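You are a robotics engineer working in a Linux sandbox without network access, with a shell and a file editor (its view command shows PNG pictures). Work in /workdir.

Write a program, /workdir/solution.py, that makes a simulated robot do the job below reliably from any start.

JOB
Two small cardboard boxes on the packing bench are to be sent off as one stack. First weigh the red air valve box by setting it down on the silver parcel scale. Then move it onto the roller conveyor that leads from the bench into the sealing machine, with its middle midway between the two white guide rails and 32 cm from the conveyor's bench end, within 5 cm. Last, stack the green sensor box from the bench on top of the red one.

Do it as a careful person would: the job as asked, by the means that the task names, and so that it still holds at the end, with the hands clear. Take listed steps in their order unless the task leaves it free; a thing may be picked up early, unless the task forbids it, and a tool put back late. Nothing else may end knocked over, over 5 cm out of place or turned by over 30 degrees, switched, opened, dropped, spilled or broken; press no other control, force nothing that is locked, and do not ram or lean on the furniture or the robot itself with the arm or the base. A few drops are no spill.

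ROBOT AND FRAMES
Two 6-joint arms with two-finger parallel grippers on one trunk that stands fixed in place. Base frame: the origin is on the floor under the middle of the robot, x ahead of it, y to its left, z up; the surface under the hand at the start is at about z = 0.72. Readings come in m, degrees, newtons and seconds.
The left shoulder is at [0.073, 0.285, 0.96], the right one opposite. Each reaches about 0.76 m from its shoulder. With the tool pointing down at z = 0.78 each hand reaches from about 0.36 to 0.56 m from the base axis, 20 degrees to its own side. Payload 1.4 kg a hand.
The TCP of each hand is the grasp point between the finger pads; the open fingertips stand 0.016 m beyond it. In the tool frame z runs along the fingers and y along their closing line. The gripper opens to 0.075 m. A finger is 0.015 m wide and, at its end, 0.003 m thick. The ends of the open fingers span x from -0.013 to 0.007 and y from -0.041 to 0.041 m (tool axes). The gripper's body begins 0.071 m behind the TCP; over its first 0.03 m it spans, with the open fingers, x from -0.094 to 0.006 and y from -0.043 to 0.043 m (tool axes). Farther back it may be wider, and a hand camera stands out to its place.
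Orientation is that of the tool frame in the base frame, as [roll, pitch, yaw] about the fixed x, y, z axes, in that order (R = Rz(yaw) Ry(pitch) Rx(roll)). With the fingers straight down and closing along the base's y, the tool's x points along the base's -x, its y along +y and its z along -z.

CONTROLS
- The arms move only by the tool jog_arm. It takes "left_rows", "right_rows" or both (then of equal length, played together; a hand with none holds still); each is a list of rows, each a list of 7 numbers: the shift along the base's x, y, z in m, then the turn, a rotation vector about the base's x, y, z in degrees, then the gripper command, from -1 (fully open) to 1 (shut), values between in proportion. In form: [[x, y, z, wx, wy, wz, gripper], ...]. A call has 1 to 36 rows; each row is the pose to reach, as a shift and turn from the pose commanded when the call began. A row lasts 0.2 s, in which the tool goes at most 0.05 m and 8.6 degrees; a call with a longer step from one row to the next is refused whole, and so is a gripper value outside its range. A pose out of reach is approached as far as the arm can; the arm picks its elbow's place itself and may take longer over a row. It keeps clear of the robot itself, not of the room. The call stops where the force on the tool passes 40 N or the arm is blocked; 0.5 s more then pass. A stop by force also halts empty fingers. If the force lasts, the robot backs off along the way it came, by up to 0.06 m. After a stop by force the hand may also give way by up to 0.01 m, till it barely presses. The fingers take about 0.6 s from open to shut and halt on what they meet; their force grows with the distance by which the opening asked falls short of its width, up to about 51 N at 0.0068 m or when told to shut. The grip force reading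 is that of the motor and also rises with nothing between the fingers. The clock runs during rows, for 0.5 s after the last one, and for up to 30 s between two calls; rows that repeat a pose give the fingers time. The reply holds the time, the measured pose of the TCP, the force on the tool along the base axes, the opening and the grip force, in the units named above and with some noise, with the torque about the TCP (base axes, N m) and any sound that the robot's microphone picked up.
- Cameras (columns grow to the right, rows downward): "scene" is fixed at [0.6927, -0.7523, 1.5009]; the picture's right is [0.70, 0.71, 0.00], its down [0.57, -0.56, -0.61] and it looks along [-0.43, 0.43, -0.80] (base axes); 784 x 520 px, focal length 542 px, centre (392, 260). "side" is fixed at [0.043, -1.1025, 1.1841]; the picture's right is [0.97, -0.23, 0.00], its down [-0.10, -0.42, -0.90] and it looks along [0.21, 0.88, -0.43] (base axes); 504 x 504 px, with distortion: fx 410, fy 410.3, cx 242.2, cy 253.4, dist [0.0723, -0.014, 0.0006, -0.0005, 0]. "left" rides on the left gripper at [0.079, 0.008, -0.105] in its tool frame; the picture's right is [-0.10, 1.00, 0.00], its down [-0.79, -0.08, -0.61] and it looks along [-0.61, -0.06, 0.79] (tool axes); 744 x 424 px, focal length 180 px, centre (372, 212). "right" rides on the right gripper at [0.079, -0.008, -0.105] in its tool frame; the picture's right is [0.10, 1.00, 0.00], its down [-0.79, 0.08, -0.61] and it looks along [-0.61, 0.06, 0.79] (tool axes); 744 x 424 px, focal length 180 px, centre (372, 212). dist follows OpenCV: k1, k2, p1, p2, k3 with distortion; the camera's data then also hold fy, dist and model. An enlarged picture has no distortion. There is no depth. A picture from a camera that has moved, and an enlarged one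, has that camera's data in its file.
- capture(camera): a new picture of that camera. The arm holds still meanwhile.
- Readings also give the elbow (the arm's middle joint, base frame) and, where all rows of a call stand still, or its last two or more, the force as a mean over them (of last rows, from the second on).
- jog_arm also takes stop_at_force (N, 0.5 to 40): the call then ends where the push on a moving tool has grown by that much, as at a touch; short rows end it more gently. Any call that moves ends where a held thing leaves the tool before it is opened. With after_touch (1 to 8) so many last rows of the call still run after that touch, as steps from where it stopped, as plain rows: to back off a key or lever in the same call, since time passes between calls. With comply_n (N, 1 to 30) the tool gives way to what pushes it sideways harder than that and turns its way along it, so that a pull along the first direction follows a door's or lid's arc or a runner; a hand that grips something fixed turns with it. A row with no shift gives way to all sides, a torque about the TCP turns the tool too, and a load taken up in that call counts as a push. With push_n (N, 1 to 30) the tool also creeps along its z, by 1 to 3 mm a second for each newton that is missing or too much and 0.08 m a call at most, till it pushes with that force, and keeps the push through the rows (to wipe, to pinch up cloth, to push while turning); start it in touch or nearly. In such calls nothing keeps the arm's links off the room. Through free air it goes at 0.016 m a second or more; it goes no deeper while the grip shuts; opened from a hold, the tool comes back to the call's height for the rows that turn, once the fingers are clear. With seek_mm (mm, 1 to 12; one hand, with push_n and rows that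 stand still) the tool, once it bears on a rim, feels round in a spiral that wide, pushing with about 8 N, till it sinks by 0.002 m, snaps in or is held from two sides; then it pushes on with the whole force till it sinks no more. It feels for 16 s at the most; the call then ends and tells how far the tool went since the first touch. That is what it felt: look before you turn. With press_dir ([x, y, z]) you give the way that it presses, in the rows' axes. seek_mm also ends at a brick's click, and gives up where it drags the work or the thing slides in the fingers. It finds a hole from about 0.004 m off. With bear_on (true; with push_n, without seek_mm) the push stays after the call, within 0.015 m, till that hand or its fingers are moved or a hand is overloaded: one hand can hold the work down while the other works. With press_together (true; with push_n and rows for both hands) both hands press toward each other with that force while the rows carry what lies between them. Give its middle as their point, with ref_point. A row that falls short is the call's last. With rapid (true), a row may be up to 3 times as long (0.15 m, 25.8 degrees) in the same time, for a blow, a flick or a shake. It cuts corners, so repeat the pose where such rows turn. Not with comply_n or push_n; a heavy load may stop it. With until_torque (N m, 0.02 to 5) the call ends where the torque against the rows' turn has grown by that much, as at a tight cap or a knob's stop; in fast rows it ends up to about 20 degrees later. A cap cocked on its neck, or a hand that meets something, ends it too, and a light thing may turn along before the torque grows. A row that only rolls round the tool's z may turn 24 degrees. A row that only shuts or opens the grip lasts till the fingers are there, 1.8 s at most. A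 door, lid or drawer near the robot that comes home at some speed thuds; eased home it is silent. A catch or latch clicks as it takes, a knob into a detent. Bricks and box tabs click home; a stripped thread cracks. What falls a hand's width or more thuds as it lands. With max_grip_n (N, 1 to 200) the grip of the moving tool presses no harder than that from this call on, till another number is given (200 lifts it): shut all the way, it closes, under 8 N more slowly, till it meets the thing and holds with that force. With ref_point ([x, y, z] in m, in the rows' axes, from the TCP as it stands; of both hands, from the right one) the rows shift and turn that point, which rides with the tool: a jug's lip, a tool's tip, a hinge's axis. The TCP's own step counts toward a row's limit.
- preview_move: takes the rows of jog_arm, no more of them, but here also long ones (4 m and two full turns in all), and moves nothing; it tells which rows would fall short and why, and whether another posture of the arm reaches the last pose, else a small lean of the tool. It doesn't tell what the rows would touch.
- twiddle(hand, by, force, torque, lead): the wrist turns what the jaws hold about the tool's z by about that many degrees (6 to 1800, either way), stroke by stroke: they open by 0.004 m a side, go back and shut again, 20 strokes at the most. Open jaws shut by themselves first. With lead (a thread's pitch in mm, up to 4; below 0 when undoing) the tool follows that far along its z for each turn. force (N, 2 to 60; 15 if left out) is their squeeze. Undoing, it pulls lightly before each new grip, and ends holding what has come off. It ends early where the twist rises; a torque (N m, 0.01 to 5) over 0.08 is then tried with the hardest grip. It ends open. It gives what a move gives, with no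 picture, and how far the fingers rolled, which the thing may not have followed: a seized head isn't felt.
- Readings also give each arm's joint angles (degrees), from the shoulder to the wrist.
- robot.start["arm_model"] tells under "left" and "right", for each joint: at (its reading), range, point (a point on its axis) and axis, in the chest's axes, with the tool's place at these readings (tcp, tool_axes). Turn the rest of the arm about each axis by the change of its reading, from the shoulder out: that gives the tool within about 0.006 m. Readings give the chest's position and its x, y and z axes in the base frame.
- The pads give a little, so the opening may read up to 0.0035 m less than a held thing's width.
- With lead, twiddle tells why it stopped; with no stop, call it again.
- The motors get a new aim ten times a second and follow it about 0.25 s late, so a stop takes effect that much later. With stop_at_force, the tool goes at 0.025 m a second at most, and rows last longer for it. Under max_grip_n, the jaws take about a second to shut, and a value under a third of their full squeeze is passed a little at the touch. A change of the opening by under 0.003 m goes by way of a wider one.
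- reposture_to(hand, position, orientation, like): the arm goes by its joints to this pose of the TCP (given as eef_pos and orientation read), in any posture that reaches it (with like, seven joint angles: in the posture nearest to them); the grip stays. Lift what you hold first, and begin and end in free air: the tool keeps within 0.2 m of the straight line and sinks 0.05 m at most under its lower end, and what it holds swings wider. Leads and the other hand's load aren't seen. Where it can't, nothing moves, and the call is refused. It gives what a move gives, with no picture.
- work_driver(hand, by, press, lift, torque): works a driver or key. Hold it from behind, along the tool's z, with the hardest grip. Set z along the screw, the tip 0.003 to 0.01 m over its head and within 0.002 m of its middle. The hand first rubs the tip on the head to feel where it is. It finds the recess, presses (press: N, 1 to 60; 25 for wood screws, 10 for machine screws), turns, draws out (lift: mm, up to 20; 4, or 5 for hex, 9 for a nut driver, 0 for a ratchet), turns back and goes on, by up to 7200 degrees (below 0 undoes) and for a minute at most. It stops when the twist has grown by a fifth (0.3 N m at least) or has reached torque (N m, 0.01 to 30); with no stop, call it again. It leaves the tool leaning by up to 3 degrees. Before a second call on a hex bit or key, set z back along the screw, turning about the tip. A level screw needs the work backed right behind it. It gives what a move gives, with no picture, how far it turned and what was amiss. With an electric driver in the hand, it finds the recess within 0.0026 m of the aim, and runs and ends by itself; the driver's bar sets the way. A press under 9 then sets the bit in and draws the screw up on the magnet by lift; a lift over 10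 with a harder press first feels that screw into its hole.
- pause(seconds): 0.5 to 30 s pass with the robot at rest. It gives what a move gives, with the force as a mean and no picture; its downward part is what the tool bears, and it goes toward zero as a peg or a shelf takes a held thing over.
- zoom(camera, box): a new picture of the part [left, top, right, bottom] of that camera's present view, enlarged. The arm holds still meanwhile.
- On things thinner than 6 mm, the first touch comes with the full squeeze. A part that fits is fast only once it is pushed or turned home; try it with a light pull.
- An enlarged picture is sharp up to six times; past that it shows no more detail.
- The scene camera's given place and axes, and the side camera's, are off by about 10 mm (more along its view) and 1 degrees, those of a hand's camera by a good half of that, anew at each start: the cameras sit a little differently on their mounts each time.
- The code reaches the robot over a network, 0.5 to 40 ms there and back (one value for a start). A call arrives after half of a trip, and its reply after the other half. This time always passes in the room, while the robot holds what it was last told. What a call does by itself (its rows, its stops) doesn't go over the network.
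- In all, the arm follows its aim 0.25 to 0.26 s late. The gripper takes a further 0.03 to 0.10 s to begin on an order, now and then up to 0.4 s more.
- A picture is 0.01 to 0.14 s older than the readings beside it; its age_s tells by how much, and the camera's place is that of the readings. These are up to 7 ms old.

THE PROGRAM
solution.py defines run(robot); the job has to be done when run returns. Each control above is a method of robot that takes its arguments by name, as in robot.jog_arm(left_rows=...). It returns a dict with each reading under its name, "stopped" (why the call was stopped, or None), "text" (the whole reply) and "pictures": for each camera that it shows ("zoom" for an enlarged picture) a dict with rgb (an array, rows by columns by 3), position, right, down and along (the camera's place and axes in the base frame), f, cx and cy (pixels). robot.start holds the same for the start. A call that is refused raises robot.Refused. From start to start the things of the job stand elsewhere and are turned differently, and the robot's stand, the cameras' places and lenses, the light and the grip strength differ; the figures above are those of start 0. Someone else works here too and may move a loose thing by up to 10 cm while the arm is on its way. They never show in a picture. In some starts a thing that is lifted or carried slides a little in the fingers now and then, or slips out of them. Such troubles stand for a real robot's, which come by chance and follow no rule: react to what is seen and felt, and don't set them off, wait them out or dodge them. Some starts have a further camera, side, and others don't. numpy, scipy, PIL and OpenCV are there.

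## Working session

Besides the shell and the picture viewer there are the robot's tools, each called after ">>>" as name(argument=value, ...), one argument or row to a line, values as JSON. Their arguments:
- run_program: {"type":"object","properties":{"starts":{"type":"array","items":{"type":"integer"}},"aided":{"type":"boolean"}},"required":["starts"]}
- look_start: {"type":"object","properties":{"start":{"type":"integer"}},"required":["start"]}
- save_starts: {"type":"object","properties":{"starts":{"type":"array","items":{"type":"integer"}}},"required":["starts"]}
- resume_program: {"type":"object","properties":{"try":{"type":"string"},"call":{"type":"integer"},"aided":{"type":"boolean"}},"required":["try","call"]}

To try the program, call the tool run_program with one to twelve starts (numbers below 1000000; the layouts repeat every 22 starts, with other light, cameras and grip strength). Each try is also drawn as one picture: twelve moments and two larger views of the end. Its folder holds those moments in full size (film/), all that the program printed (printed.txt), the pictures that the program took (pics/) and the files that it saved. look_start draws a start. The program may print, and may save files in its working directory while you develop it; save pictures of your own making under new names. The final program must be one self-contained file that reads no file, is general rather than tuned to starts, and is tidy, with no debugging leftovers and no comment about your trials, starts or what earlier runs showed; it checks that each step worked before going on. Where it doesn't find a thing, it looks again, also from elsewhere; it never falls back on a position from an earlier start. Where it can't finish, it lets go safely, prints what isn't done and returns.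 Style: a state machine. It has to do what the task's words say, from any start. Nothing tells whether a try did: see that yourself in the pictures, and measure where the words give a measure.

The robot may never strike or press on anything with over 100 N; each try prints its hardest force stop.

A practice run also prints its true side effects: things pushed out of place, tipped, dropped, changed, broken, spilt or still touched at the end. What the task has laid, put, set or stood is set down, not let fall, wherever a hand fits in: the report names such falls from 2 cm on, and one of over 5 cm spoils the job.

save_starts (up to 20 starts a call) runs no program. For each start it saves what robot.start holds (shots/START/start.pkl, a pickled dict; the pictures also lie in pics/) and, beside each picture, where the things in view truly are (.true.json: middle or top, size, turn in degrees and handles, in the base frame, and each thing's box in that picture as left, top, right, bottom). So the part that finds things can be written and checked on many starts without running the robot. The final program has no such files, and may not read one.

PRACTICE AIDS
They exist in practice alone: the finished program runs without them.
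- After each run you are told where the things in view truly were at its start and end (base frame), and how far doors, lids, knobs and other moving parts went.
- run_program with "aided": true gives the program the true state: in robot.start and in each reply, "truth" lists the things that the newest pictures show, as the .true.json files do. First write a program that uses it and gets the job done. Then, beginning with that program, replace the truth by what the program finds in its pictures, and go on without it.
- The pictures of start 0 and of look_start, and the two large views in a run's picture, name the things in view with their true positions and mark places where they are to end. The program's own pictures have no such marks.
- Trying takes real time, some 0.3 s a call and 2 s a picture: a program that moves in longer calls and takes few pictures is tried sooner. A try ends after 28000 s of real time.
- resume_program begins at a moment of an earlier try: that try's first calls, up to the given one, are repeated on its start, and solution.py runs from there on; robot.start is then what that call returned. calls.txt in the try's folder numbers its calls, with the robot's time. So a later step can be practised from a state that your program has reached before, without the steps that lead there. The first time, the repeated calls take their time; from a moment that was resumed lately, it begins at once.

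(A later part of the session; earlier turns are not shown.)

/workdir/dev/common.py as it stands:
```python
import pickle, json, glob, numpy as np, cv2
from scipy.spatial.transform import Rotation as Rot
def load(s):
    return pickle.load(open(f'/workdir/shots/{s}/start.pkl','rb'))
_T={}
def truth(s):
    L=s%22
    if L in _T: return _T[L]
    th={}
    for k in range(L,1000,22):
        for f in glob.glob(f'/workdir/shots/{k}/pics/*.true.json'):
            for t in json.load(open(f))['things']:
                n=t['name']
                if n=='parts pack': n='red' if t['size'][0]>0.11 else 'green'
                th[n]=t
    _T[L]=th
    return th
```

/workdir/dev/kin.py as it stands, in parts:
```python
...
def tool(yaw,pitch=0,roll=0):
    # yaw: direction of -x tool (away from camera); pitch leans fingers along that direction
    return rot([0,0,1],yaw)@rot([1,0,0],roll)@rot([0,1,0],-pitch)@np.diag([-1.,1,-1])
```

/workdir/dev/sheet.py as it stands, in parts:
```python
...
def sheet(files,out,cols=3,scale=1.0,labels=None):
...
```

View /workdir/dev/s1.png

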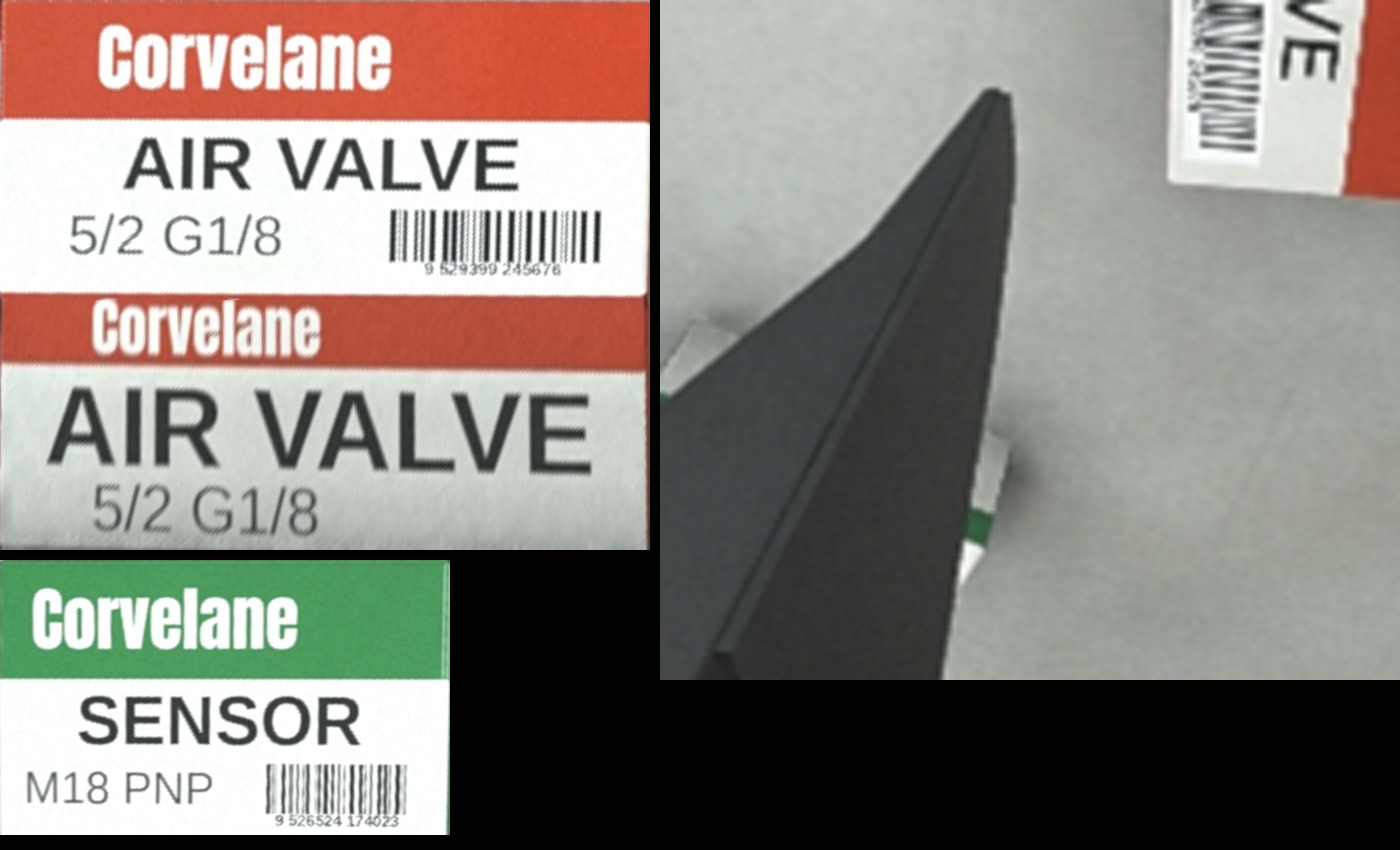

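```bash
cd /workdir; mkdir -p src; cat > src/a_geometry.py <<'E'
"""Weigh the red box, set it on the conveyor and stack the green box on it.

The program is a state machine (class Job).  Fixed cameras give a first idea of where things
are; every grasp and every placing is then aimed with the camera of the hand that does it.
Lengths are in metres and angles in degrees, in the base frame unless said otherwise.
"""
import itertools
from dataclasses import dataclass, field, replace

import cv2
import numpy as np
from scipy import ndimage
from scipy.spatial.transform import Rotation

X, Y, Z = np.eye(3)
BENCH_Z = 0.722


# ------------------------------------------------------------------------------------ geometry

def unit(v):
    return np.asarray(v, float) / np.linalg.norm(v)


def turn(rotvec):
    """Rotation matrix of a rotation vector in degrees."""
    return Rotation.from_rotvec(rotvec, degrees=True).as_matrix()


def rotvec(R):
    return Rotation.from_matrix(R).as_rotvec(degrees=True)


def angle_between(a, b):
    return np.degrees(np.arccos(np.clip(unit(a) @ unit(b), -1, 1)))


def shortest_turn(a, b):
    """The smallest rotation that takes direction a to direction b."""
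    axis = np.cross(a, b)
    if np.linalg.norm(axis) < 1e-9:
        return np.eye(3)
    return turn(unit(axis) * angle_between(a, b))


def heading(v):
    return np.degrees(np.arctan2(v[1], v[0]))


def wrap(angle, period=360.0):
    return (angle + period / 2) % period - period / 2


def flat_distance(a, b):
    return float(np.hypot(a[0] - b[0], a[1] - b[1]))


class Pose:
    """A place p and a rotation R."""

    def __init__(self, p, R):
        self.p, self.R = np.array(p, float), np.array(R, float)

    @staticmethod
    def level(x, y, z, yaw):
        return Pose([x, y, z], turn(Z * yaw))

    def __matmul__(self, other):
        return Pose(self.p + self.R @ other.p, self.R @ other.R)

    def inverse(self):
        return Pose(-self.R.T @ self.p, self.R.T)

    def apply(self, points):
        return np.asarray(points) @ self.R.T + self.p

    def shifted(self, step):
        return Pose(self.p + step, self.R)

    def turned(self, R, about):
        return Pose(about + R @ (self.p - about), R @ self.R)

    @property
    def yaw(self):
        return heading(self.R[:, 0])


def rectangle(centre, half_a, half_b):
    centre, a, b = (np.asarray(v, float) for v in (centre, half_a, half_b))
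    return np.array([centre - a - b, centre + a - b, centre + a + b, centre - a + b])


E
cat > src/b_view.py <<'E'
# ------------------------------------------------------------------------------------ pictures

class View:
    """A picture without distortion or colour cast, and the pinhole camera that took it."""

    def __init__(self, picture, camera=None):
        rgb = np.asarray(picture["rgb"], np.float32)
        self.f, self.centre = picture["f"], np.array([picture["cx"], picture["cy"]]) - 0.5
        if picture.get("dist") is not None:
            ideal = np.array([[self.f, 0, self.centre[0]], [0, self.f, self.centre[1]], [0, 0, 1]])
            real = ideal.copy()
            real[1, 1] = picture.get("fy", self.f)
            rgb = cv2.undistort(rgb, real, np.asarray(picture["dist"], float), None, ideal)
        few = rgb[::4, ::4].reshape(-1, 3)
        neutral = few[(np.ptp(few, axis=1) < 0.25 * few.max(axis=1)) & (few.max(axis=1) < 245)]
        cast = neutral.mean(axis=0) if len(neutral) > 100 else np.ones(3)
        self.rgb = rgb * (cast.mean() / cast).astype(np.float32)
        self.grey = self.rgb.mean(axis=2)
        self.size = np.array(rgb.shape[1::-1])
        axes = np.array([picture["right"], picture["down"], picture["along"]], float).T
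        self.camera = camera or Pose(picture["position"], Rotation.from_matrix(axes).as_matrix())

    def depth(self, points):
        return (np.asarray(points) - self.camera.p) @ self.camera.R[:, 2]

    def project(self, points):
        local = (np.asarray(points) - self.camera.p) @ self.camera.R
        return self.centre + self.f * local[..., :2] / np.maximum(local[..., 2:], 1e-3)

    def rays(self, pixels):
        flat = (np.asarray(pixels, float) - self.centre) / self.f
        return np.concatenate([flat, np.ones_like(flat[..., :1])], axis=-1) @ self.camera.R.T

    def on_plane(self, pixel, z):
        """Where the ray of a pixel comes down to height z, or None."""
        ray = self.rays(pixel)
        if ray[2] > -0.05 or z >= self.camera.p[2]:
            return None
        return self.camera.p + ray * (z - self.camera.p[2]) / ray[2]

    def shows(self, points, margin=0):
        pixels = self.project(points)
        inside = np.all((pixels >= margin) & (pixels <= self.size - 1 - margin), axis=-1)
        return inside & (self.depth(points) > 0.02)

    @staticmethod
    def sample(image, pixels):
        """Values of an image at a two-dimensional array of pixels."""
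        pixels = np.clip(pixels, -1e4, 1e4).astype(np.float32)
        return cv2.remap(image, pixels, None, cv2.INTER_LINEAR, borderMode=cv2.BORDER_REPLICATE)


def find_steps(image, pixels, outward, reach, width, either=False):
    """Along each outward direction, the offset and the height of the strongest drop in an image."""
    offsets = np.arange(-(reach + width), reach + width + 0.25, 0.5)
    along = outward[:, ::-1] * [1, -1]
    line = pixels[:, None] + offsets[None, :, None] * outward[:, None]
    profile = sum(View.sample(image, line + side * along[:, None]) for side in (-1, 0, 1)) / 3
    taps = np.arange(-2 * width, 2 * width + 1) / 2
    kernel = -taps * np.exp(-2 * (taps / width) ** 2)
    drop = ndimage.correlate1d(profile, 2 * kernel / np.abs(kernel).sum(), axis=1, mode="nearest")
    drop = np.abs(drop) if either else drop
    liking = np.where(np.abs(offsets) <= reach, 1 - 0.4 * (offsets / reach) ** 2, 0)
    best = np.clip(np.argmax(drop * liking, axis=1), 1, len(offsets) - 2)
    before, peak, after = (drop[np.arange(len(best)), best + k] for k in (-1, 0, 1))
    fine = np.clip((after - before) / np.maximum(2 * (2 * peak - before - after), 1e-6), -1, 1)
    return offsets[best] + fine / 2, peak


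def fit_edges(view, pose, measure, reaches, prior):
    """Move a pose until its model's edges lie on the picture's.

    measure(pose, reach) gives model points, outward directions in the picture, the offsets at
    which the edges were seen and weights.  prior(pose) gives residuals in standard deviations.
    Returns the pose and the share of the edge points that agree with it.
    """
    def nudged(pose, step):
        return Pose(pose.p + step[:3] / 1000, turn(step[3:]) @ pose.R)

    agreement = 0.0
    for reach in reaches:
        points, outward, offsets, weights = measure(pose, reach)
        if np.count_nonzero(weights) < 10:
            return pose, 0.0
        seen = np.sum(view.project(pose.apply(points)) * outward, axis=1) + offsets

        def errors(pose):
            edge = np.sum(view.project(pose.apply(points)) * outward, axis=1) - seen
            return np.concatenate([edge, prior(pose)])

        for spread in (reach / 2, reach / 4, max(reach / 8, 0.5)):
            error = errors(pose)
            slope = np.array([errors(nudged(pose, d)) - error for d in np.eye(6) * 0.05]).T / 0.05
            weight = np.ones(len(error))
            weight[:len(seen)] = weights / (1 + (error[:len(seen)] / spread) ** 2) / (2 * spread) ** 2
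            normal = slope.T @ (slope * weight[:, None]) + 1e-4 * np.eye(6)
            pose = nudged(pose, -np.linalg.solve(normal, slope.T @ (weight * error)))
        agreement = np.mean((np.abs(errors(pose)[:len(seen)]) < 1.5) & (weights > 0.1))
    return pose, float(agreement)


def outline_points(view, pose, corners, spacing):
    """Points along the outline of a convex model polygon, and their outward directions."""
    pixels = view.project(pose.apply(corners))
    points, outward = [], []
    for i in range(len(corners)):
        side = pixels[i] - pixels[i - 1]
        length = np.linalg.norm(side)
        if length < 1.5:
            continue
        normal = np.array([side[1], -side[0]]) / length
        normal *= np.sign(normal @ (pixels[i] - pixels.mean(axis=0))) or 1
        count = int(np.clip(length / spacing, 1, 40))
        for share in (np.arange(count) + 1) / (count + 1):
            points.append(corners[i - 1] + share * (corners[i] - corners[i - 1]))
            outward.append(normal)
    return np.array(points).reshape(-1, 3), np.array(outward).reshape(-1, 2)


E
cat > src/c_box.py <<'E'
# --------------------------------------------------------------------------------------- boxes

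WHITE, COLOUR = 1, 2
RESTING_TURNS = [np.eye(3), turn(X * 90), turn(X * -90), turn(X * 180), turn(Y * 90), turn(Y * -90)]


class Box:
    """A white box with coloured ends and a coloured band along its top and each side."""

    def __init__(self, name, size, channel, top_band):
        self.name, self.size, self.channel = name, np.array(size), channel
        a, b, c = self.half = self.size / 2
        self.corners = np.array(list(itertools.product((-a, a), (-b, b), (-c, c))))
        band, side = top_band * b, 0.3 * c
        self.patches = [
            (COLOUR, Z, rectangle([0, b - band, c], a * X, band * Y)),
            (WHITE, Z, rectangle([0, -band, c], a * X, (b - band) * Y)),
            (WHITE, -Z, rectangle([0, 0, -c], a * X, b * Y))]
        for s in (-1, 1):
            self.patches += [
                (COLOUR, s * X, rectangle([s * a, 0, 0], b * Y, c * Z)),
                (COLOUR, s * Y, rectangle([0, s * b, c - side], a * X, side * Z)),
                (WHITE, s * Y, rectangle([0, s * b, -side], a * X, (c - side) * Z))]

    def height(self, R):
        return float(np.abs(R[2]) @ self.size)

    def chroma(self, view):
        """How strongly each pixel has the box's colour, and the mask of those that surely do."""
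        r, g, b = cv2.split(cv2.GaussianBlur(view.rgb, (0, 0), 0.6))
        if self.channel == "red":
            chroma = r - g - np.maximum(g - b, 0) - np.maximum(b - g, 0)
            mask = (chroma > 0.17 * (r + g) + 4)
        else:
            chroma = np.minimum(g - r, 1.6 * (g - b))
            mask = (chroma > 0.11 * (r + g) + 4)
        return np.maximum(chroma, 0), mask

    def facing(self, view, pose):
        eye = pose.inverse().apply(view.camera.p)
        return [patch for patch in self.patches if patch[1] @ (eye - patch[2][0]) > 0]

    def draw(self, view, pose, shape, corner=(0, 0), scale=1.0):
        """The labels WHITE and COLOUR in a window of the picture."""
        labels = np.zeros(shape, np.uint8)
        for label, _, corners in sorted(self.facing(view, pose), key=lambda patch: patch[0]):
            pixels = (view.project(pose.apply(corners)) - corner + 0.5) * scale - 0.5
            cv2.fillConvexPoly(labels, (np.clip(pixels, -2e4, 2e4) * 16).astype(np.int32), label,
                               shift=4)
        return labels

    def colour_centre(self, view, pose):
        """The middle of the coloured parts in the picture."""
        total, area = np.zeros(2), 1e-9
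        for label, _, corners in self.facing(view, pose):
            if label == COLOUR:
                pixels = view.project(pose.apply(corners))
                (ax, ay), (bx, by) = pixels[2] - pixels[0], pixels[3] - pixels[1]
                total += abs(ax * by - ay * bx) * pixels.mean(axis=0)
                area += abs(ax * by - ay * bx)
        return total / area


@dataclass
class Sighting:
    pose: Pose
    overlap: float      # of the model's coloured parts and the picture's
    agreement: float    # share of the model's edges found in the picture

    @property
    def quality(self):
        return self.overlap * self.agreement


class BoxFinder:
    """Finds the pose of one box in one view."""

    def __init__(self, box, view, hidden=None):
        self.box, self.view = box, view
        self.chroma, mask = box.chroma(view)
        self.mask = ndimage.binary_fill_holes(cv2.morphologyEx(
            mask.astype(np.uint8), cv2.MORPH_CLOSE, np.ones((3, 3), np.uint8)))
        self.hidden = np.zeros(self.mask.shape, bool) if hidden is None else hidden
        self.mask &= ~self.hidden

    def overlap(self, pose):
        pixels = self.view.project(pose.apply(self.box.corners))
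        pad = 0.15 * np.ptp(pixels, axis=0).max()
        low = np.clip(pixels.min(axis=0) - pad, 0, self.view.size).astype(int)
        high = np.clip(pixels.max(axis=0) + pad, 0, self.view.size).astype(int)
        if min(high - low) < 4:
            return 0.0
        step = max(1, int(max(high - low) / 120))
        window = np.s_[low[1]:high[1]:step, low[0]:high[0]:step]
        seen = self.mask[window]
        drawn = self.box.draw(self.view, pose, seen.shape, low - (step - 1) / 2, 1 / step) == COLOUR
        drawn &= ~self.hidden[window]
        return np.count_nonzero(drawn & seen) / max(np.count_nonzero(drawn | seen), 1)

    def measure(self, pose, reach):
        view = self.view
        labels = self.box.draw(view, pose, self.mask.shape)
        found = [(np.zeros((0, 3)), np.zeros((0, 2)), np.zeros(0), np.zeros(0))]
        for label, _, corners in self.box.facing(view, pose):
            points, outward = outline_points(view, pose, corners, 4)
            keep = view.shows(pose.apply(points), 4)
            points, outward = points[keep], outward[keep]
            pixels = view.project(pose.apply(points))
            u, v = np.rint(pixels + 2 * outward).astype(int).T
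            keep = (labels[v, u] < label) & ~self.hidden[v, u]
            if not keep.any():
                continue
            points, outward, pixels = points[keep], outward[keep], pixels[keep]
            if label == COLOUR:
                offsets, drop = find_steps(self.chroma, pixels, outward, reach, 2)
                weights = np.clip((drop - 3) / 12, 0, 1)
            else:
                offsets, drop = find_steps(view.grey, pixels, outward, min(reach, 4), 2, either=True)
                weights = np.clip((drop - 2) / 12, 0, 1) * (0.5 if reach <= 4 else 0.11)
            found.append((points, outward, offsets, weights))
        return [np.concatenate(column) for column in zip(*found)]

    def refine(self, pose, prior):
        extent = np.ptp(self.view.project(pose.apply(self.box.corners)), axis=0).max()
        reaches = [max(share * extent, 3) for share in (0.12, 0.08, 0.05, 0.03, 0.02)] + [3]
        pose, agreement = fit_edges(self.view, pose, self.measure, reaches, prior)
        return Sighting(pose, self.overlap(pose), agreement)

    def blobs(self, z, near, within):
        """Pixel centres of the groups of coloured spots that may belong to the box."""
        count, _, stats, centres = cv2.connectedComponentsWithStats(self.mask.astype(np.uint8))
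        spots = []
        for i in range(1, count):
            place = self.view.on_plane(centres[i], z)
            if place is not None and flat_distance(place, near) < within:
                area = stats[i, cv2.CC_STAT_AREA] * (self.view.depth(place) / self.view.f) ** 2
                if 1e-4 < area < 0.08:
                    spots.append((stats[i, cv2.CC_STAT_AREA], centres[i], place))
        groups = []
        for area, centre, place in sorted(spots, key=lambda spot: -spot[0]):
            for group in groups:
                if flat_distance(place, group[0][2]) < 0.7 * self.box.size[0]:
                    group.append((area, centre, place))
                    break
            else:
                groups.append([(area, centre, place)])
        return [np.average([s[1] for s in g], 0, [s[0] for s in g]) for g in groups[:5]]

    def guesses(self, pixel, floor, rest):
        """The best poses, by overlap, of a box that rests on a floor and shows at a pixel."""
        z = floor + self.box.height(rest) / 2
        ranked = []
        for yaw in range(0, 360, 10):
            place = aim = self.view.on_plane(pixel, z)
            for _ in range(3):
                shown = self.view.on_plane(
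                    self.box.colour_centre(self.view, Pose(place, turn(Z * yaw) @ rest)), z)
                if shown is not None:
                    place = place + aim - shown
            pose = Pose(place, turn(Z * yaw) @ rest)
            ranked.append((self.overlap(pose), pose))
        peaks = [r for i, r in enumerate(ranked)
                 if r[0] >= max(ranked[i - 1][0], ranked[(i + 1) % len(ranked)][0], 0.2)]
        return [pose for _, pose in sorted(peaks, key=lambda r: -r[0])[:3]]

    def search(self, floor, near, within, doubt, rests=RESTING_TURNS[:1]):
        """The best sighting of the box at rest near a place; doubt is (height, tilt)."""
        best = None
        for pixel in self.blobs(floor + self.box.half[2], near, within):
            for rest in rests:
                if self.view.on_plane(pixel, floor + self.box.height(rest) / 2) is None:
                    continue
                for guess in self.guesses(pixel, floor, rest):
                    sighting = self.refine(guess, resting_prior(guess, *doubt))
                    if best is None or sighting.quality > best.quality:
                        best = sighting
        return best


def resting_prior(guess, height_doubt, tilt_doubt):
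    """Holds a pose to the height and the tilt of a guess, and leaves the rest free."""
    up = guess.R[2]
    return lambda pose: np.append(np.degrees((pose.R @ up)[:2]) / tilt_doubt,
                                  (pose.p[2] - guess.p[2]) / height_doubt)


RED = Box("red box", (0.13, 0.06, 0.05), "red", 0.41)
GREEN = Box("green box", (0.09, 0.055, 0.04), "green", 0.43)


E
cat > dev/build.sh <<'E'
cd /workdir; cat src/[a-y]_*.py > dev/lib.py
E
sh dev/build.sh
cat > dev/t_box.py <<'E'
import sys,time; sys.path.insert(0,'dev')
from common import *; from lib import *
np.set_printoptions(precision=1,suppress=True,linewidth=200)
log=pickle.load(open('runs/005_start0/log.pkl','rb'))
T=truth(0)
for tag,r in log:
    for c,p in r['pictures'].items():
        if c=='scene' and tag=='scene': continue
        v=View(p); t=time.time()
        hand=v.camera.p[2]<1.1
        s=BoxFinder(RED,v).search(BENCH_Z,[0.4,-0.3],0.5,(0.01,4) if hand else (0.003,0.5))
        if s is None: print(tag,c,None); continue
        tp=Pose.level(*T['red']['centre'],T['red']['yaw'])
        camtrue=tp@s.pose.inverse()@v.camera
        E=camtrue.R@v.camera.R.T
        tcp=np.array([0.079,-0.008,-0.105]); 
        Rc=np.array([[0.097,0.995,0],[-0.787,0.077,-0.612],[-0.609,0.06,0.791]]).T
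        off=-Rc.T@tcp
        print(tag,c,'q %.2f %.2f'%(s.overlap,s.agreement),'box err',(s.pose.p-tp.p)*1000,'rot err',rotvec(E),'in tool',Rc@v.camera.R.T@rotvec(E),'tcp err',(camtrue.apply(off)-v.camera.apply(off))*1000 if hand else '', '%.2fs'%(time.time()-t))
E
python3 dev/t_box.py
```

```text
start scene q 0.66 0.99 box err [  9.9 -16.   -1.5] rot err [0.  0.1 0.8] in tool [ 0.8 -0.  -0.2] tcp err  0.08s
start right q 0.74 0.84 box err [  7.1 -12.   -0.6] rot err [2.  2.2 0.6] in tool [-2.   2.2 -0.6] tcp err [ 2.9  3.7 -1. ] 0.06s
start left q 0.76 0.78 box err [ 2.1 -3.  -5.7] rot err [-0.  -1.8 -0.8] in tool [-0.3 -1.8  0.8] tcp err [-4.9  5.   1.6] 0.05s
start side q 0.36 0.37 box err [-21.9  18.4  -0.2] rot err [ -0.    0.  -52.9] in tool [-51.5   5.  -11.2] tcp err  0.07s
zs zoom q 0.84 0.88 box err [  8.3 -13.2  -6.7] rot err [0.6 0.  0.7] in tool [ 0.6  0.4 -0.6] tcp err  0.11s
zs zoom None
cap right q 0.87 1.00 box err [7.  2.9 2.2] rot err [-1.2  1.1  0.2] in tool [ 0.9  1.4 -0.2] tcp err [-4.5 -0.1 -2. ] 0.05s
zoom zoom q 0.90 1.00 box err [7.  3.  1.7] rot err [-1.5  1.8  0.3] in tool [ 1.   2.2 -0.3] tcp err [-2.9  0.4 -1.5] 0.06s
cap right q 0.91 1.00 box err [4.5 2.8 1. ] rot err [-0.9  2.   0.3] in tool [ 0.3  2.1 -0.3] tcp err [-2.1 -1.6 -0.8] 0.06s
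zoom zoom q 0.92 0.99 box err [4.6 3.1 0.8] rot err [-1.7  1.7  0.3] in tool [ 1.1  2.1 -0.3] tcp err [-2.3 -1.  -0.6] 0.07s
cap right q 0.95 0.99 box err [5.2 0.5 7.4] rot err [-0.2  2.8  0.7] in tool [-0.9  2.8 -0.3] tcp err [-1.9 -0.3 -7.2] 0.05s
zoom zoom q 0.42 0.41 box err [32.  11.   2.1] rot err [-2.6 -6.1 -0.6] in tool [ 3.9 -5.1 -1.6] tcp err [-39.6  -7.5  -5.5] 0.09s
cap right q 0.74 0.98 box err [3.4 5.3 3.1] rot err [-0.1  1.8  0.1] in tool [-1.8  0.2 -0.1] tcp err [-0.5 -5.1 -2.9] 0.06s
zoom zoom q 0.77 0.97 box err [3.4 5.5 2.8] rot err [-0.4  2.1  0.2] in tool [-2.   0.6 -0.1] tcp err [-0.1 -4.8 -2.7] 0.07s
cap right q 0.89 0.89 box err [ 4.9 -4.2  1.7] rot err [-0.4  2.4  0.4] in tool [ 2.2  1.1 -0.4] tcp err [-1.1  4.8 -1.7] 0.06s
zoom zoom q 0.90 0.91 box err [ 4.8 -3.6  2.6] rot err [-0.1  1.9  0.6] in tool [ 1.6  1.  -0.6] tcp err [-1.8  3.8 -2.6] 0.06s
```

```bash
cd /workdir; python3 - <<'E'
s=open('src/c_box.py').read()
a=s.index("    def colour_centre"); b=s.index("@dataclass")
s=s[:a].rstrip()+"\n\n\n"+s[b:]
a=s.index("    def guesses"); b=s.index("    def search")
s=s[:a]+'''    def guesses(self, pixel, floor, rest):
        """The best poses, by overlap, of a box that rests on a floor and shows at a pixel."""
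        view, z = self.view, floor + self.box.height(rest) / 2
        first = view.on_plane(pixel, z)
        scale = min(1.0, 36 * view.depth(first) / (view.f * self.box.size[0]))
        corner = pixel - 56 / scale
        shrink = np.array([[scale, 0, 0], [0, scale, 0]])
        shrink[:, 2] = (0.5 - corner) * scale - 0.5
        seen, visible = (cv2.warpAffine(cv2.blur(image.astype(np.float32), (int(1 / scale),) * 2),
                                        shrink, (112, 112)) for image in (self.mask, ~self.hidden))
        ranked = []
        for yaw in range(0, 360, 10):
            pose, score = Pose(first, turn(Z * yaw) @ rest), 0.0
            for slack in (20, 8):
                drawn = self.box.draw(view, pose, seen.shape, corner, scale) == COLOUR
                drawn = drawn[slack:-slack, slack:-slack].astype(np.float32)
                common = cv2.matchTemplate(seen, drawn, cv2.TM_CCORR)
                either = cv2.matchTemplate(visible, drawn, cv2.TM_CCORR) + seen.sum() - common
                _, score, _, shift = cv2.minMaxLoc(common / np.maximum(either, 1))
                place = view.on_plane(view.project(pose.p) + (np.array(shift) - slack) / scale, z)
                pose = pose if place is None else Pose(place, pose.R)
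            ranked.append((score, pose))
        peaks = [r for i, r in enumerate(ranked)
                 if r[0] >= max(ranked[i - 1][0], ranked[(i + 1) % len(ranked)][0], 0.15)]
        return [pose for _, pose in sorted(peaks, key=lambda r: -r[0])[:4]]

'''+s[b:]
open('src/c_box.py','w').write(s)
E
sh dev/build.sh; python3 dev/t_box.py | cut -c1-100 | grep -E "side|zoom"
cat > dev/t_box2.py <<'E'
import sys,time; sys.path.insert(0,'dev')
from common import *; from lib import *
np.set_printoptions(precision=0,suppress=True,linewidth=200)
cam=sys.argv[1]; stats=[]
for s in range(int(sys.argv[2])):
    d=load(s); T=truth(s); v=View(d['pictures'][cam]); out=f'{s:2d} '; bad=False
    for B,n in((RED,'red'),(GREEN,'green')):
        t=time.time()
        g=BoxFinder(B,v).search(BENCH_Z,[0.3,0],0.9,(0.003,0.5) if cam in('scene','side') else (0.01,4))
        if g is None: out+=f' {n} None'; bad=True; continue
        e=(g.pose.p-T[n]['centre'])*1000; ey=wrap(g.pose.yaw-T[n]['yaw'])
        out+=f' | {n} {g.overlap:.2f} {g.agreement:.2f} {e} {ey:.0f} {time.time()-t:.1f}s'
        stats.append((np.hypot(*e[:2]),abs(ey),g.quality))
        if np.hypot(*e[:2])>40 or abs(ey)>5 or g.quality<0.45: bad=True
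    if bad: print(out)
print(np.percentile(np.array(stats)*[1,1,100],[5,50,90,100],axis=0).T)
E
python3 dev/t_box2.py scene 40;python3 dev/t_box2.py side 40
```

```text
start side q 0.51 0.99 box err [10.6 -5.2 -1. ] rot err [0.  0.  0.5] in tool [ 0.5 -0.   0.1] tcp e
zs zoom q 0.84 0.88 box err [  8.3 -13.2  -6.7] rot err [0.6 0.  0.7] in tool [ 0.6  0.4 -0.6] tcp e
zs zoom None
zoom zoom q 0.90 1.00 box err [7.1 3.  1.7] rot err [-1.5  1.8  0.3] in tool [ 0.9  2.2 -0.3] tcp er
zoom zoom q 0.92 0.99 box err [4.6 3.1 0.8] rot err [-1.7  1.7  0.3] in tool [ 1.1  2.1 -0.3] tcp er
zoom zoom q 0.96 0.99 box err [5.  0.7 7.4] rot err [-0.7  2.6  0.7] in tool [-0.4  2.7 -0.6] tcp er
zoom zoom q 0.77 0.97 box err [3.4 5.5 2.8] rot err [-0.4  2.1  0.2] in tool [-2.   0.6 -0.1] tcp er
zoom zoom q 0.90 0.91 box err [ 4.8 -3.6  2.6] rot err [-0.1  1.9  0.6] in tool [ 1.6  1.  -0.6] tcp
 3  | red 0.86 0.91 [ -1. -12.  -3.] 2 0.2s | green 0.50 0.86 [-10. -10.  -3.] 5 0.3s
15  | red 0.86 0.99 [-4.  5. -1.] 0 0.2s | green 0.65 0.68 [-4.  7. -1.] 0 0.2s
28  | red 0.69 0.91 [-33.   6.  -2.] 1 0.2s | green 0.76 0.86 [-40.   4.  -1.] 1 0.4s
[[ 5. 13. 25. 40.]
 [ 0.  0.  1.  5.]
 [50. 68. 81. 92.]]
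 0  | red 0.51 0.99 [11. -5. -1.] -1 0.5s | green 0.55 0.80 [12. -8. -0.] -5 0.3s
 2  | red 0.83 1.00 [-6. -5. -2.] 1 0.1s | green 0.36 0.79 [-8. -6. -1.] 1 0.8s
 4  | red 0.86 0.96 [ 4.  0. -2.] -0 0.1s | green 0.71 0.75 [ 109. 1050.    0.] 96 0.6s
 5  | red 0.83 0.96 [ 2. -6. -3.] 1 0.1s | green 0.48 0.86 [ 0. -7. -1.] 3 0.2s
 6  | red 0.36 0.80 [-40. -58.  -2.] -0 0.5s | green 0.39 0.45 [-33. -30.  -0.] -3 0.4s
 9  | red 0.44 0.95 [-5. 12.  2.] 1 0.3s | green 0.55 0.88 [-6. 15.  1.] 0 0.2s
12  | red 0.72 0.91 [ 2.  8. -0.] -0 0.2s | green 0.49 0.89 [ 1.  8. -0.] 1 0.3s
13  | red 0.52 0.89 [-1.  2. -4.] 1 0.3s | green 0.15 0.65 [-2.  3. -3.] 179 0.2s
14  | red 0.81 0.92 [-3.  5. -1.] -2 0.1s | green 0.50 0.88 [-6.  5. -0.] 1 0.3s
16  | red 0.83 0.91 [-9. 15. -2.] 0 0.2s | green 0.36 0.98 [-7. 15. -1.] 0 0.3s
17  | red 0.42 0.80 [ 2.  6. -7.] -0 0.2s | green 0.45 0.84 [-0. 18. -2.] -1 0.2s
19  | red 0.48 0.57 [-0. -1. -2.] 179 0.3s | green 0.41 0.77 [ 1. -1. -1.] 1 0.4s
22  | red 0.47 0.93 [12. -1. -1.] -1 0.5s | green 0.52 0.82 [ 9. -3. -0.] 1 0.2s
23  | red 0.61 0.86 [ 15. -15.  -3.] 2 0.2s | green 0.30 0.78 [ 14. -11.  -2.] 1 0.3s
25  | red 0.85 0.77 [-18.  -4.   0.] 0 0.2s | green 0.47 0.84 [-21.  -1.  -0.] 3 0.2s
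26  | red 0.87 0.90 [10. 33.  1.] -1 0.3s | green 0.52 0.83 [14. 36.  0.] -0 0.3s
27  | red 0.72 0.96 [ 21. -25.  -3.] 1 0.1s | green 0.48 0.82 [ 34. -34.  -1.] -3 0.2s
28  | red 0.48 0.82 [  4. -19.  -4.] 2 0.2s | green 0.44 0.72 [  7. -25.  -2.] -3 0.4s
29  | red 0.54 0.97 [ 8. -7. -2.] 1 0.4s | green 0.30 0.94 [ 8. -7. -2.] 0 0.2s
31  | red 0.77 0.93 [24. 26.  1.] -2 0.1s | green 0.54 0.91 [34. 36.  0.] -1 0.1s
32  | red 0.75 0.75 [ 8.  6. -1.] -0 0.2s | green 0.48 0.84 [ 3.  4. -3.] 0 0.2s
35  | red 0.77 0.96 [-15.  15.  -0.] 1 0.3s | green 0.49 0.88 [-14.  19.  -0.] 1 0.2s
38  | red 0.88 1.00 [-28.  21.   0.] 0 0.2s | green 0.42 0.96 [-26.  22.   0.] 0 0.3s
39  | red 0.68 0.96 [-1. -3. -6.] 0 0.1s | green 0.38 0.81 [-1.  2. -4.] -0 0.2s
[[   2.   13.   35. 1055.]
 [   0.    1.    3.  179.]
 [  28.   52.   75.   88.]]
```

```bash
cd /workdir; cat > dev/calib.py <<'E'
from common import *; from lib import *
from scipy.optimize import least_squares
def true_view(s,cam):
    """camera corrected with the true box places (development only)"""
    d=load(s); T=truth(s); v=View(d['pictures'][cam]); P=[];U=[]
    for B,n in((RED,'red'),(GREEN,'green')):
        g=BoxFinder(B,v).search(BENCH_Z,T[n]['centre'],0.15,(0.003,0.5))
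        if g is None or g.quality<0.3: continue
        P.append(Pose.level(*T[n]['centre'],T[n]['yaw']).apply(B.corners)); U.append(v.project(g.pose.apply(B.corners)))
    if not P: return v
    P=np.vstack(P);U=np.vstack(U); c0=v.camera
    def res(x):
        v.camera=Pose(c0.p+x[:3],turn(x[3:])@c0.R)
        return np.concatenate([(v.project(P)-U).ravel()/0.7,x[:3]/0.008,x[3:]/0.7])
    res(least_squares(res,np.zeros(6),x_scale=[.01]*3+[1]*3).x); return v
def room(s):
    t=truth(s)['infeed conveyor']; 
    return Pose.level(t['top'][0],t['top'][1],0,t['yaw']-90)@Pose([0.32,0,0],np.eye(3))
def plan(v,F,z,xr,yr,px=0.002):
    xs=np.arange(xr[0],xr[1],px); ys=np.arange(yr[1],yr[0],-px)
    G=np.stack(np.meshgrid(xs,ys)+(np.full((len(ys),len(xs)),z),),-1)
    W=F.apply(G); im=View.sample(v.rgb,v.project(W))*v.shows(W)[...,None]
    return np.clip(im,0,255).astype(np.uint8)[...,::-1].copy()
E
python3 - <<'E'
import sys; sys.path.insert(0,'dev')
from calib import *; from sheet import sheet
ims=[];lab=[]
for s,cam,z in((4,'scene',0.72),(4,'scene',0.76),(23,'scene',0.76),(19,'scene',0.76),(1,'side',0.76),(1,'side',0.73)):
    v=true_view(s,cam); im=plan(v,room(s),z,(-0.6,0.3),(-0.36,0.36),0.0015)
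    for x in np.arange(-0.6,0.3,0.1):
        for y in np.arange(-0.3,0.31,0.1):
            cv2.drawMarker(im,(int((x+0.6)/0.0015),int((0.36-y)/0.0015)),(0,0,255) if abs(x)+abs(y)>0.01 else (0,255,0),cv2.MARKER_CROSS,7)
    ims.append(im); lab.append(f'{s} {cam} {z}')
sheet(ims,'dev/s1.png',3,1,lab)
E
```

```text
(no output)
```

View /workdir/dev/s1.png

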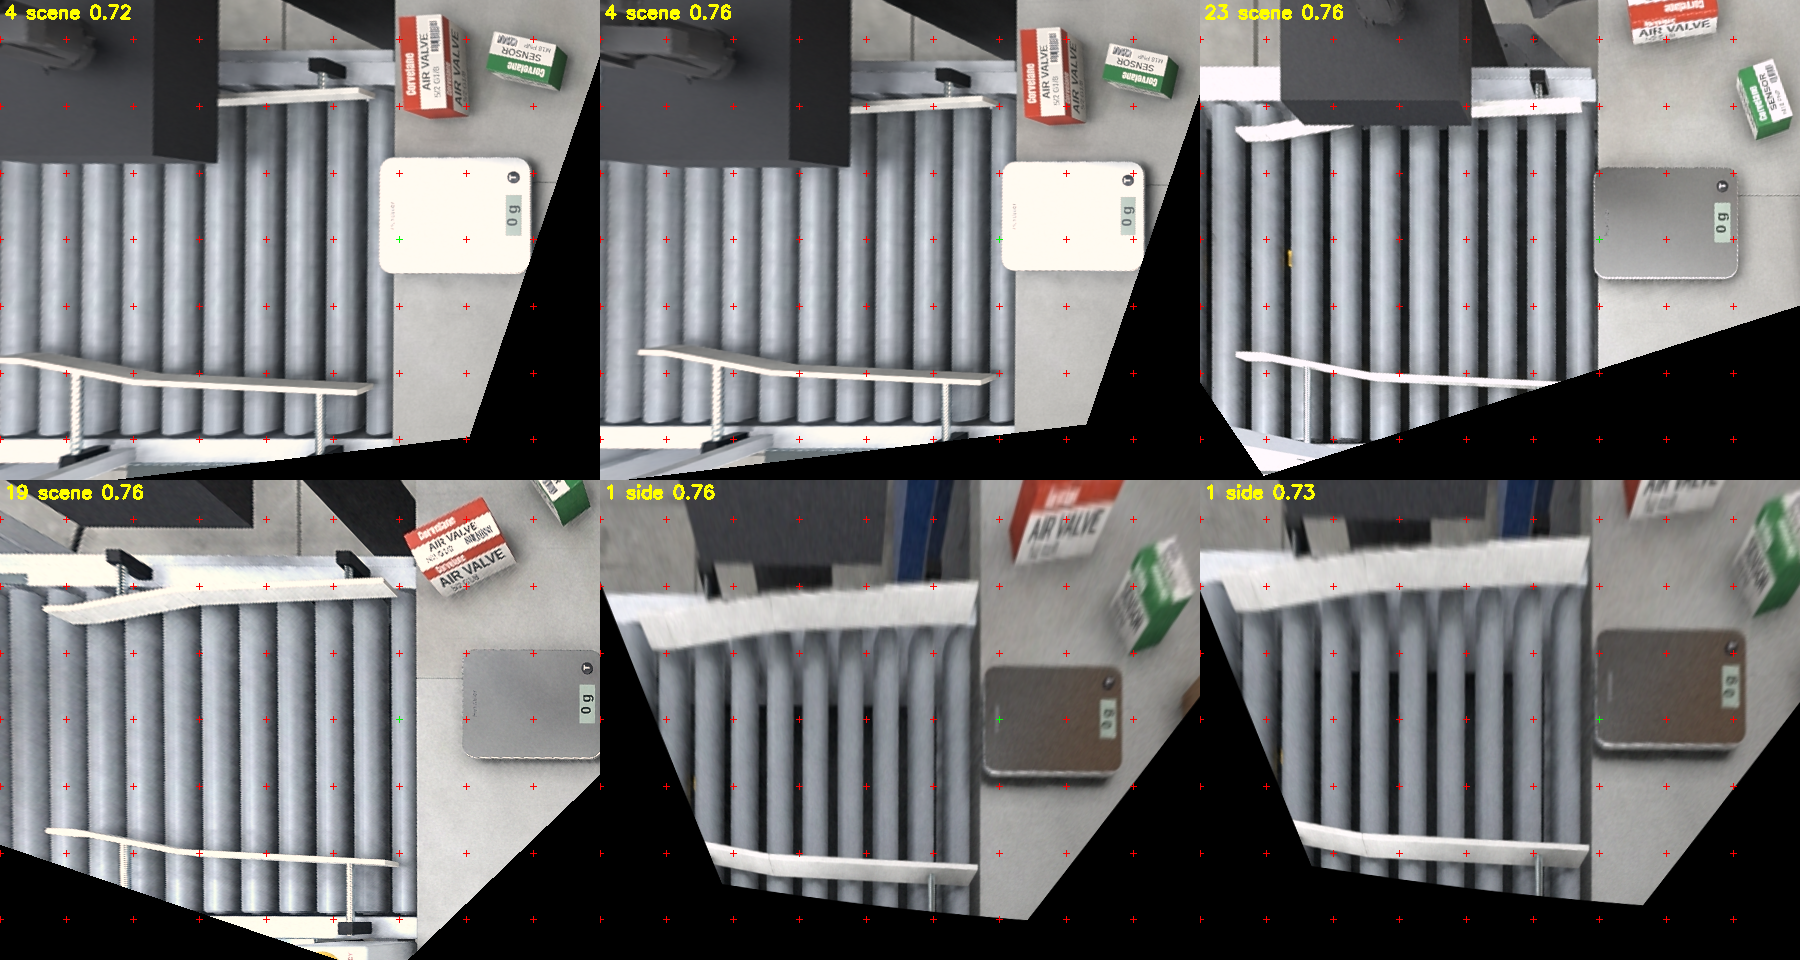

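```bash
cd /workdir; python3 - <<'E'
import sys; sys.path.insert(0,'dev')
from calib import *; from kin import ik,tool; from sheet import sheet
np.set_printoptions(precision=3,suppress=True,linewidth=200)
lo=np.array([-148,-88,2,-88,2,-118]);hi=np.array([173,118,175,88,178,118])
for s in (0,2,9,10,12,14,15,21):
    T=truth(s); c=np.array(T['green']['centre']); yaw=T['green']['yaw']; out=f'{s} '
    for rmax in (0,10,15,20):
        best=(-1,)
        for y in (yaw,yaw+180):
            for pit in range(-30,46,5):
                for roll in {-rmax,rmax}:
                    for off in (-0.02,0,0.02):
                        p=c+off*np.array([np.cos(np.radians(y)),np.sin(np.radians(y)),0]); p[2]=0.727+0.041*np.sin(np.radians(rmax))+0.016
                        q,sl=ik('right',p,tool(y,pit,roll))
                        if (q[[0,1,3,4,5]]>lo[[0,1,3,4,5]]+3).all() and (q<hi-3).all(): best=max(best,(round(sl*1000),pit,roll,off))
        out+=f' r{rmax}: {best}'
    print(out)
ims=[]
for s,cam in((0,'side'),(4,'side'),(22,'scene'),(3,'scene')):
    v=true_view(s,cam); im=np.clip(v.rgb,0,255).astype(np.uint8)[...,::-1].copy()
    lo_,hi_=np.array([-0.06,-0.40,0.843]),np.array([0.14,0.40,0.893])
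    C=np.array(list(itertools.product(*zip(lo_,hi_))))
    for i in range(8):
        for j in range(i):
            if (C[i]!=C[j]).sum()==1: cv2.line(im,tuple(v.project(C[i]).astype(int).tolist()),tuple(v.project(C[j]).astype(int).tolist()),(0,255,255),1)
    ims.append(im[:400])
sheet(ims,'dev/s1.png',2,1)
E
```

```text
0  r0: (-1,) r10: (23, 25, -10, 0.02) r15: (44, 25, -15, 0.02) r20: (64, 25, -20, 0.02)
2  r0: (-1,) r10: (-1,) r15: (8, 45, -15, -0.02) r20: (21, 45, -20, -0.02)
9  r0: (-1,) r10: (-1,) r15: (2, 45, -15, -0.02) r20: (19, 45, -20, -0.02)
10  r0: (90, 45, 0, -0.02) r10: (95, 45, -10, -0.02) r15: (98, 45, -15, -0.02) r20: (100, 45, -20, -0.02)
12  r0: (-1,) r10: (-1,) r15: (-1,) r20: (-1,)
14  r0: (-1,) r10: (-1,) r15: (15, 25, -15, 0) r20: (35, 25, -20, 0)
15  r0: (-1,) r10: (-1,) r15: (12, 35, -15, 0.02) r20: (32, 30, -20, 0)
21  r0: (38, 45, 0, -0.02) r10: (62, 45, 10, -0.02) r15: (73, 45, 15, -0.02) r20: (83, 45, 20, -0.02)
```

View /workdir/dev/s1.png

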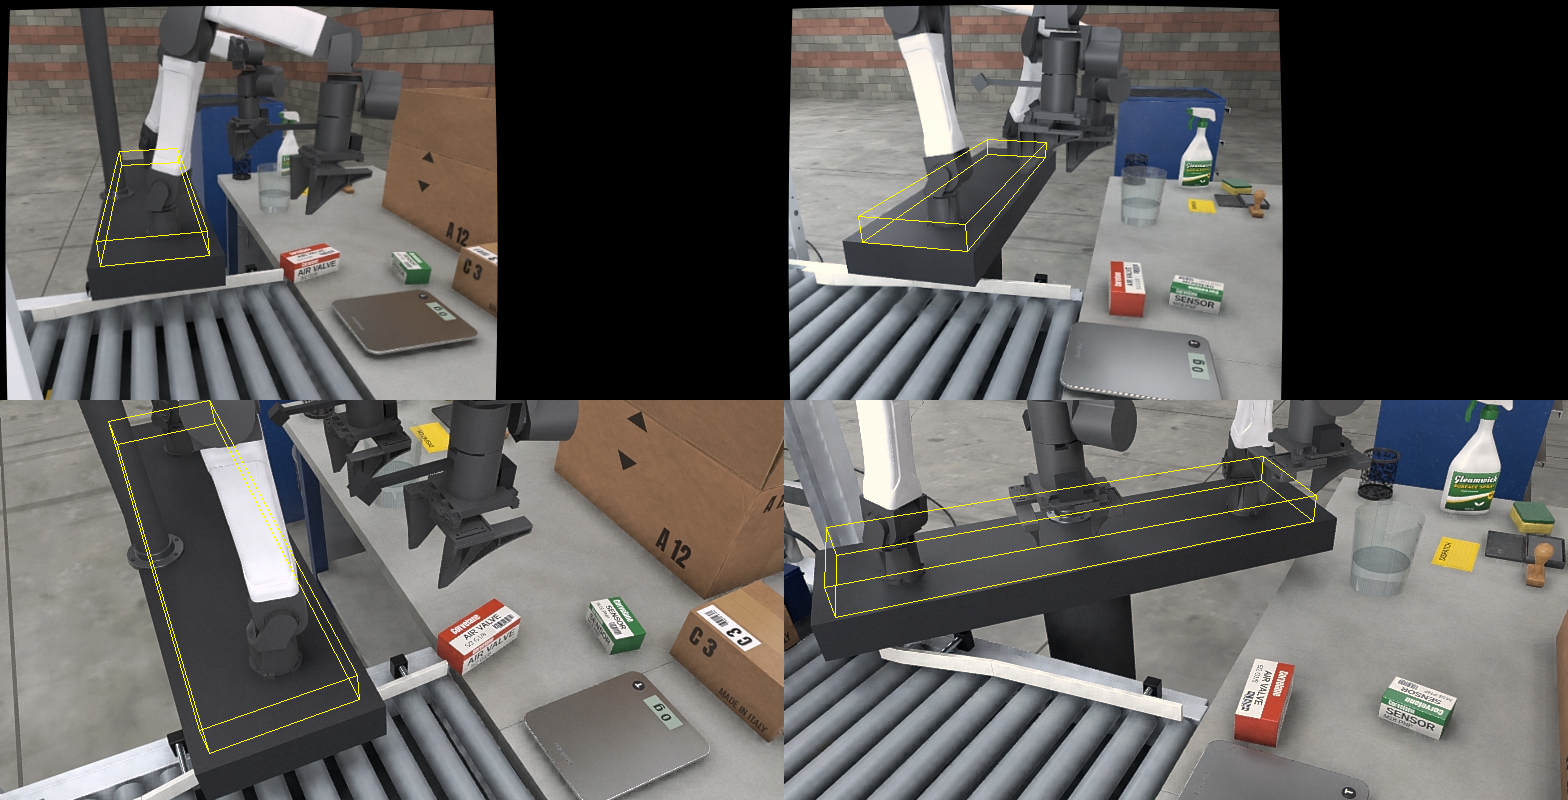

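```bash
cd /workdir; python3 - <<'E'
import sys; sys.path.insert(0,'dev')
from calib import *
np.set_printoptions(precision=3,suppress=True,linewidth=200)
V=[true_view(0,'side'),true_view(4,'side'),true_view(22,'scene')]
def tri(obs):
    A=np.zeros((3,3));b=np.zeros(3)
    for i,px in obs:
        d=unit(V[i].rays(np.array(px,float))); M=np.eye(3)-np.outer(d,d); A+=M;b+=M@V[i].camera.p
    return np.linalg.solve(A,b)
print(tri([(0,(87,269)),(1,(59,242)),(2,(194,372))]))
print(tri([(0,(224,255)),(1,(192,254)),(2,(386,311))]))
print(tri([(0,(225,287)),(1,(192,287)),(2,(383,338))]))
print(tri([(0,(91,299)),(1,(62,273))]))
# camera body and finger racks, from the side pictures
d=load(4); R=Rot.from_euler('xyz',d['right_orientation'],degrees=True).as_matrix()
T=Pose(d['right_eef_pos'],R); print(V[1].project(T.apply([[0.079,-0.008,-0.105],[0,0,0],[0.079,0,-0.2],[0.1,0,-0.15]])))
im=d['pictures']['side']['rgb'][0:200,150:370]; d2=load(22); 
a=cv2.resize(im,None,fx=3.5,fy=3.5,interpolation=cv2.INTER_CUBIC)
v=V[1]; a=cv2.resize(np.clip(v.rgb,0,255).astype(np.uint8)[0:200,150:370],None,fx=3.5,fy=3.5,interpolation=cv2.INTER_CUBIC)
for p in [[0.079,-0.008,-0.105],[0,-0.04,0.016],[-0.094,-0.043,-0.071],[0.006,-0.043,-0.071],[-0.044,0,-0.166],[0.079,-0.008,-0.155]]:
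    u=(v.project(T.apply(p))-[150,0])*3.5; cv2.circle(a,(int(u[0]),int(u[1])),4,(255,0,0),-1)
cv2.imwrite('dev/s1.png',a[...,::-1])
E
```

```text
[-0.081 -0.426  0.853]
[ 0.164 -0.435  0.856]
[ 0.162 -0.432  0.79 ]
[-0.08  -0.435  0.797]
[[197.299  94.68 ]
 [244.939 158.848]
 [196.283  31.162]
 [185.246  65.134]]
```

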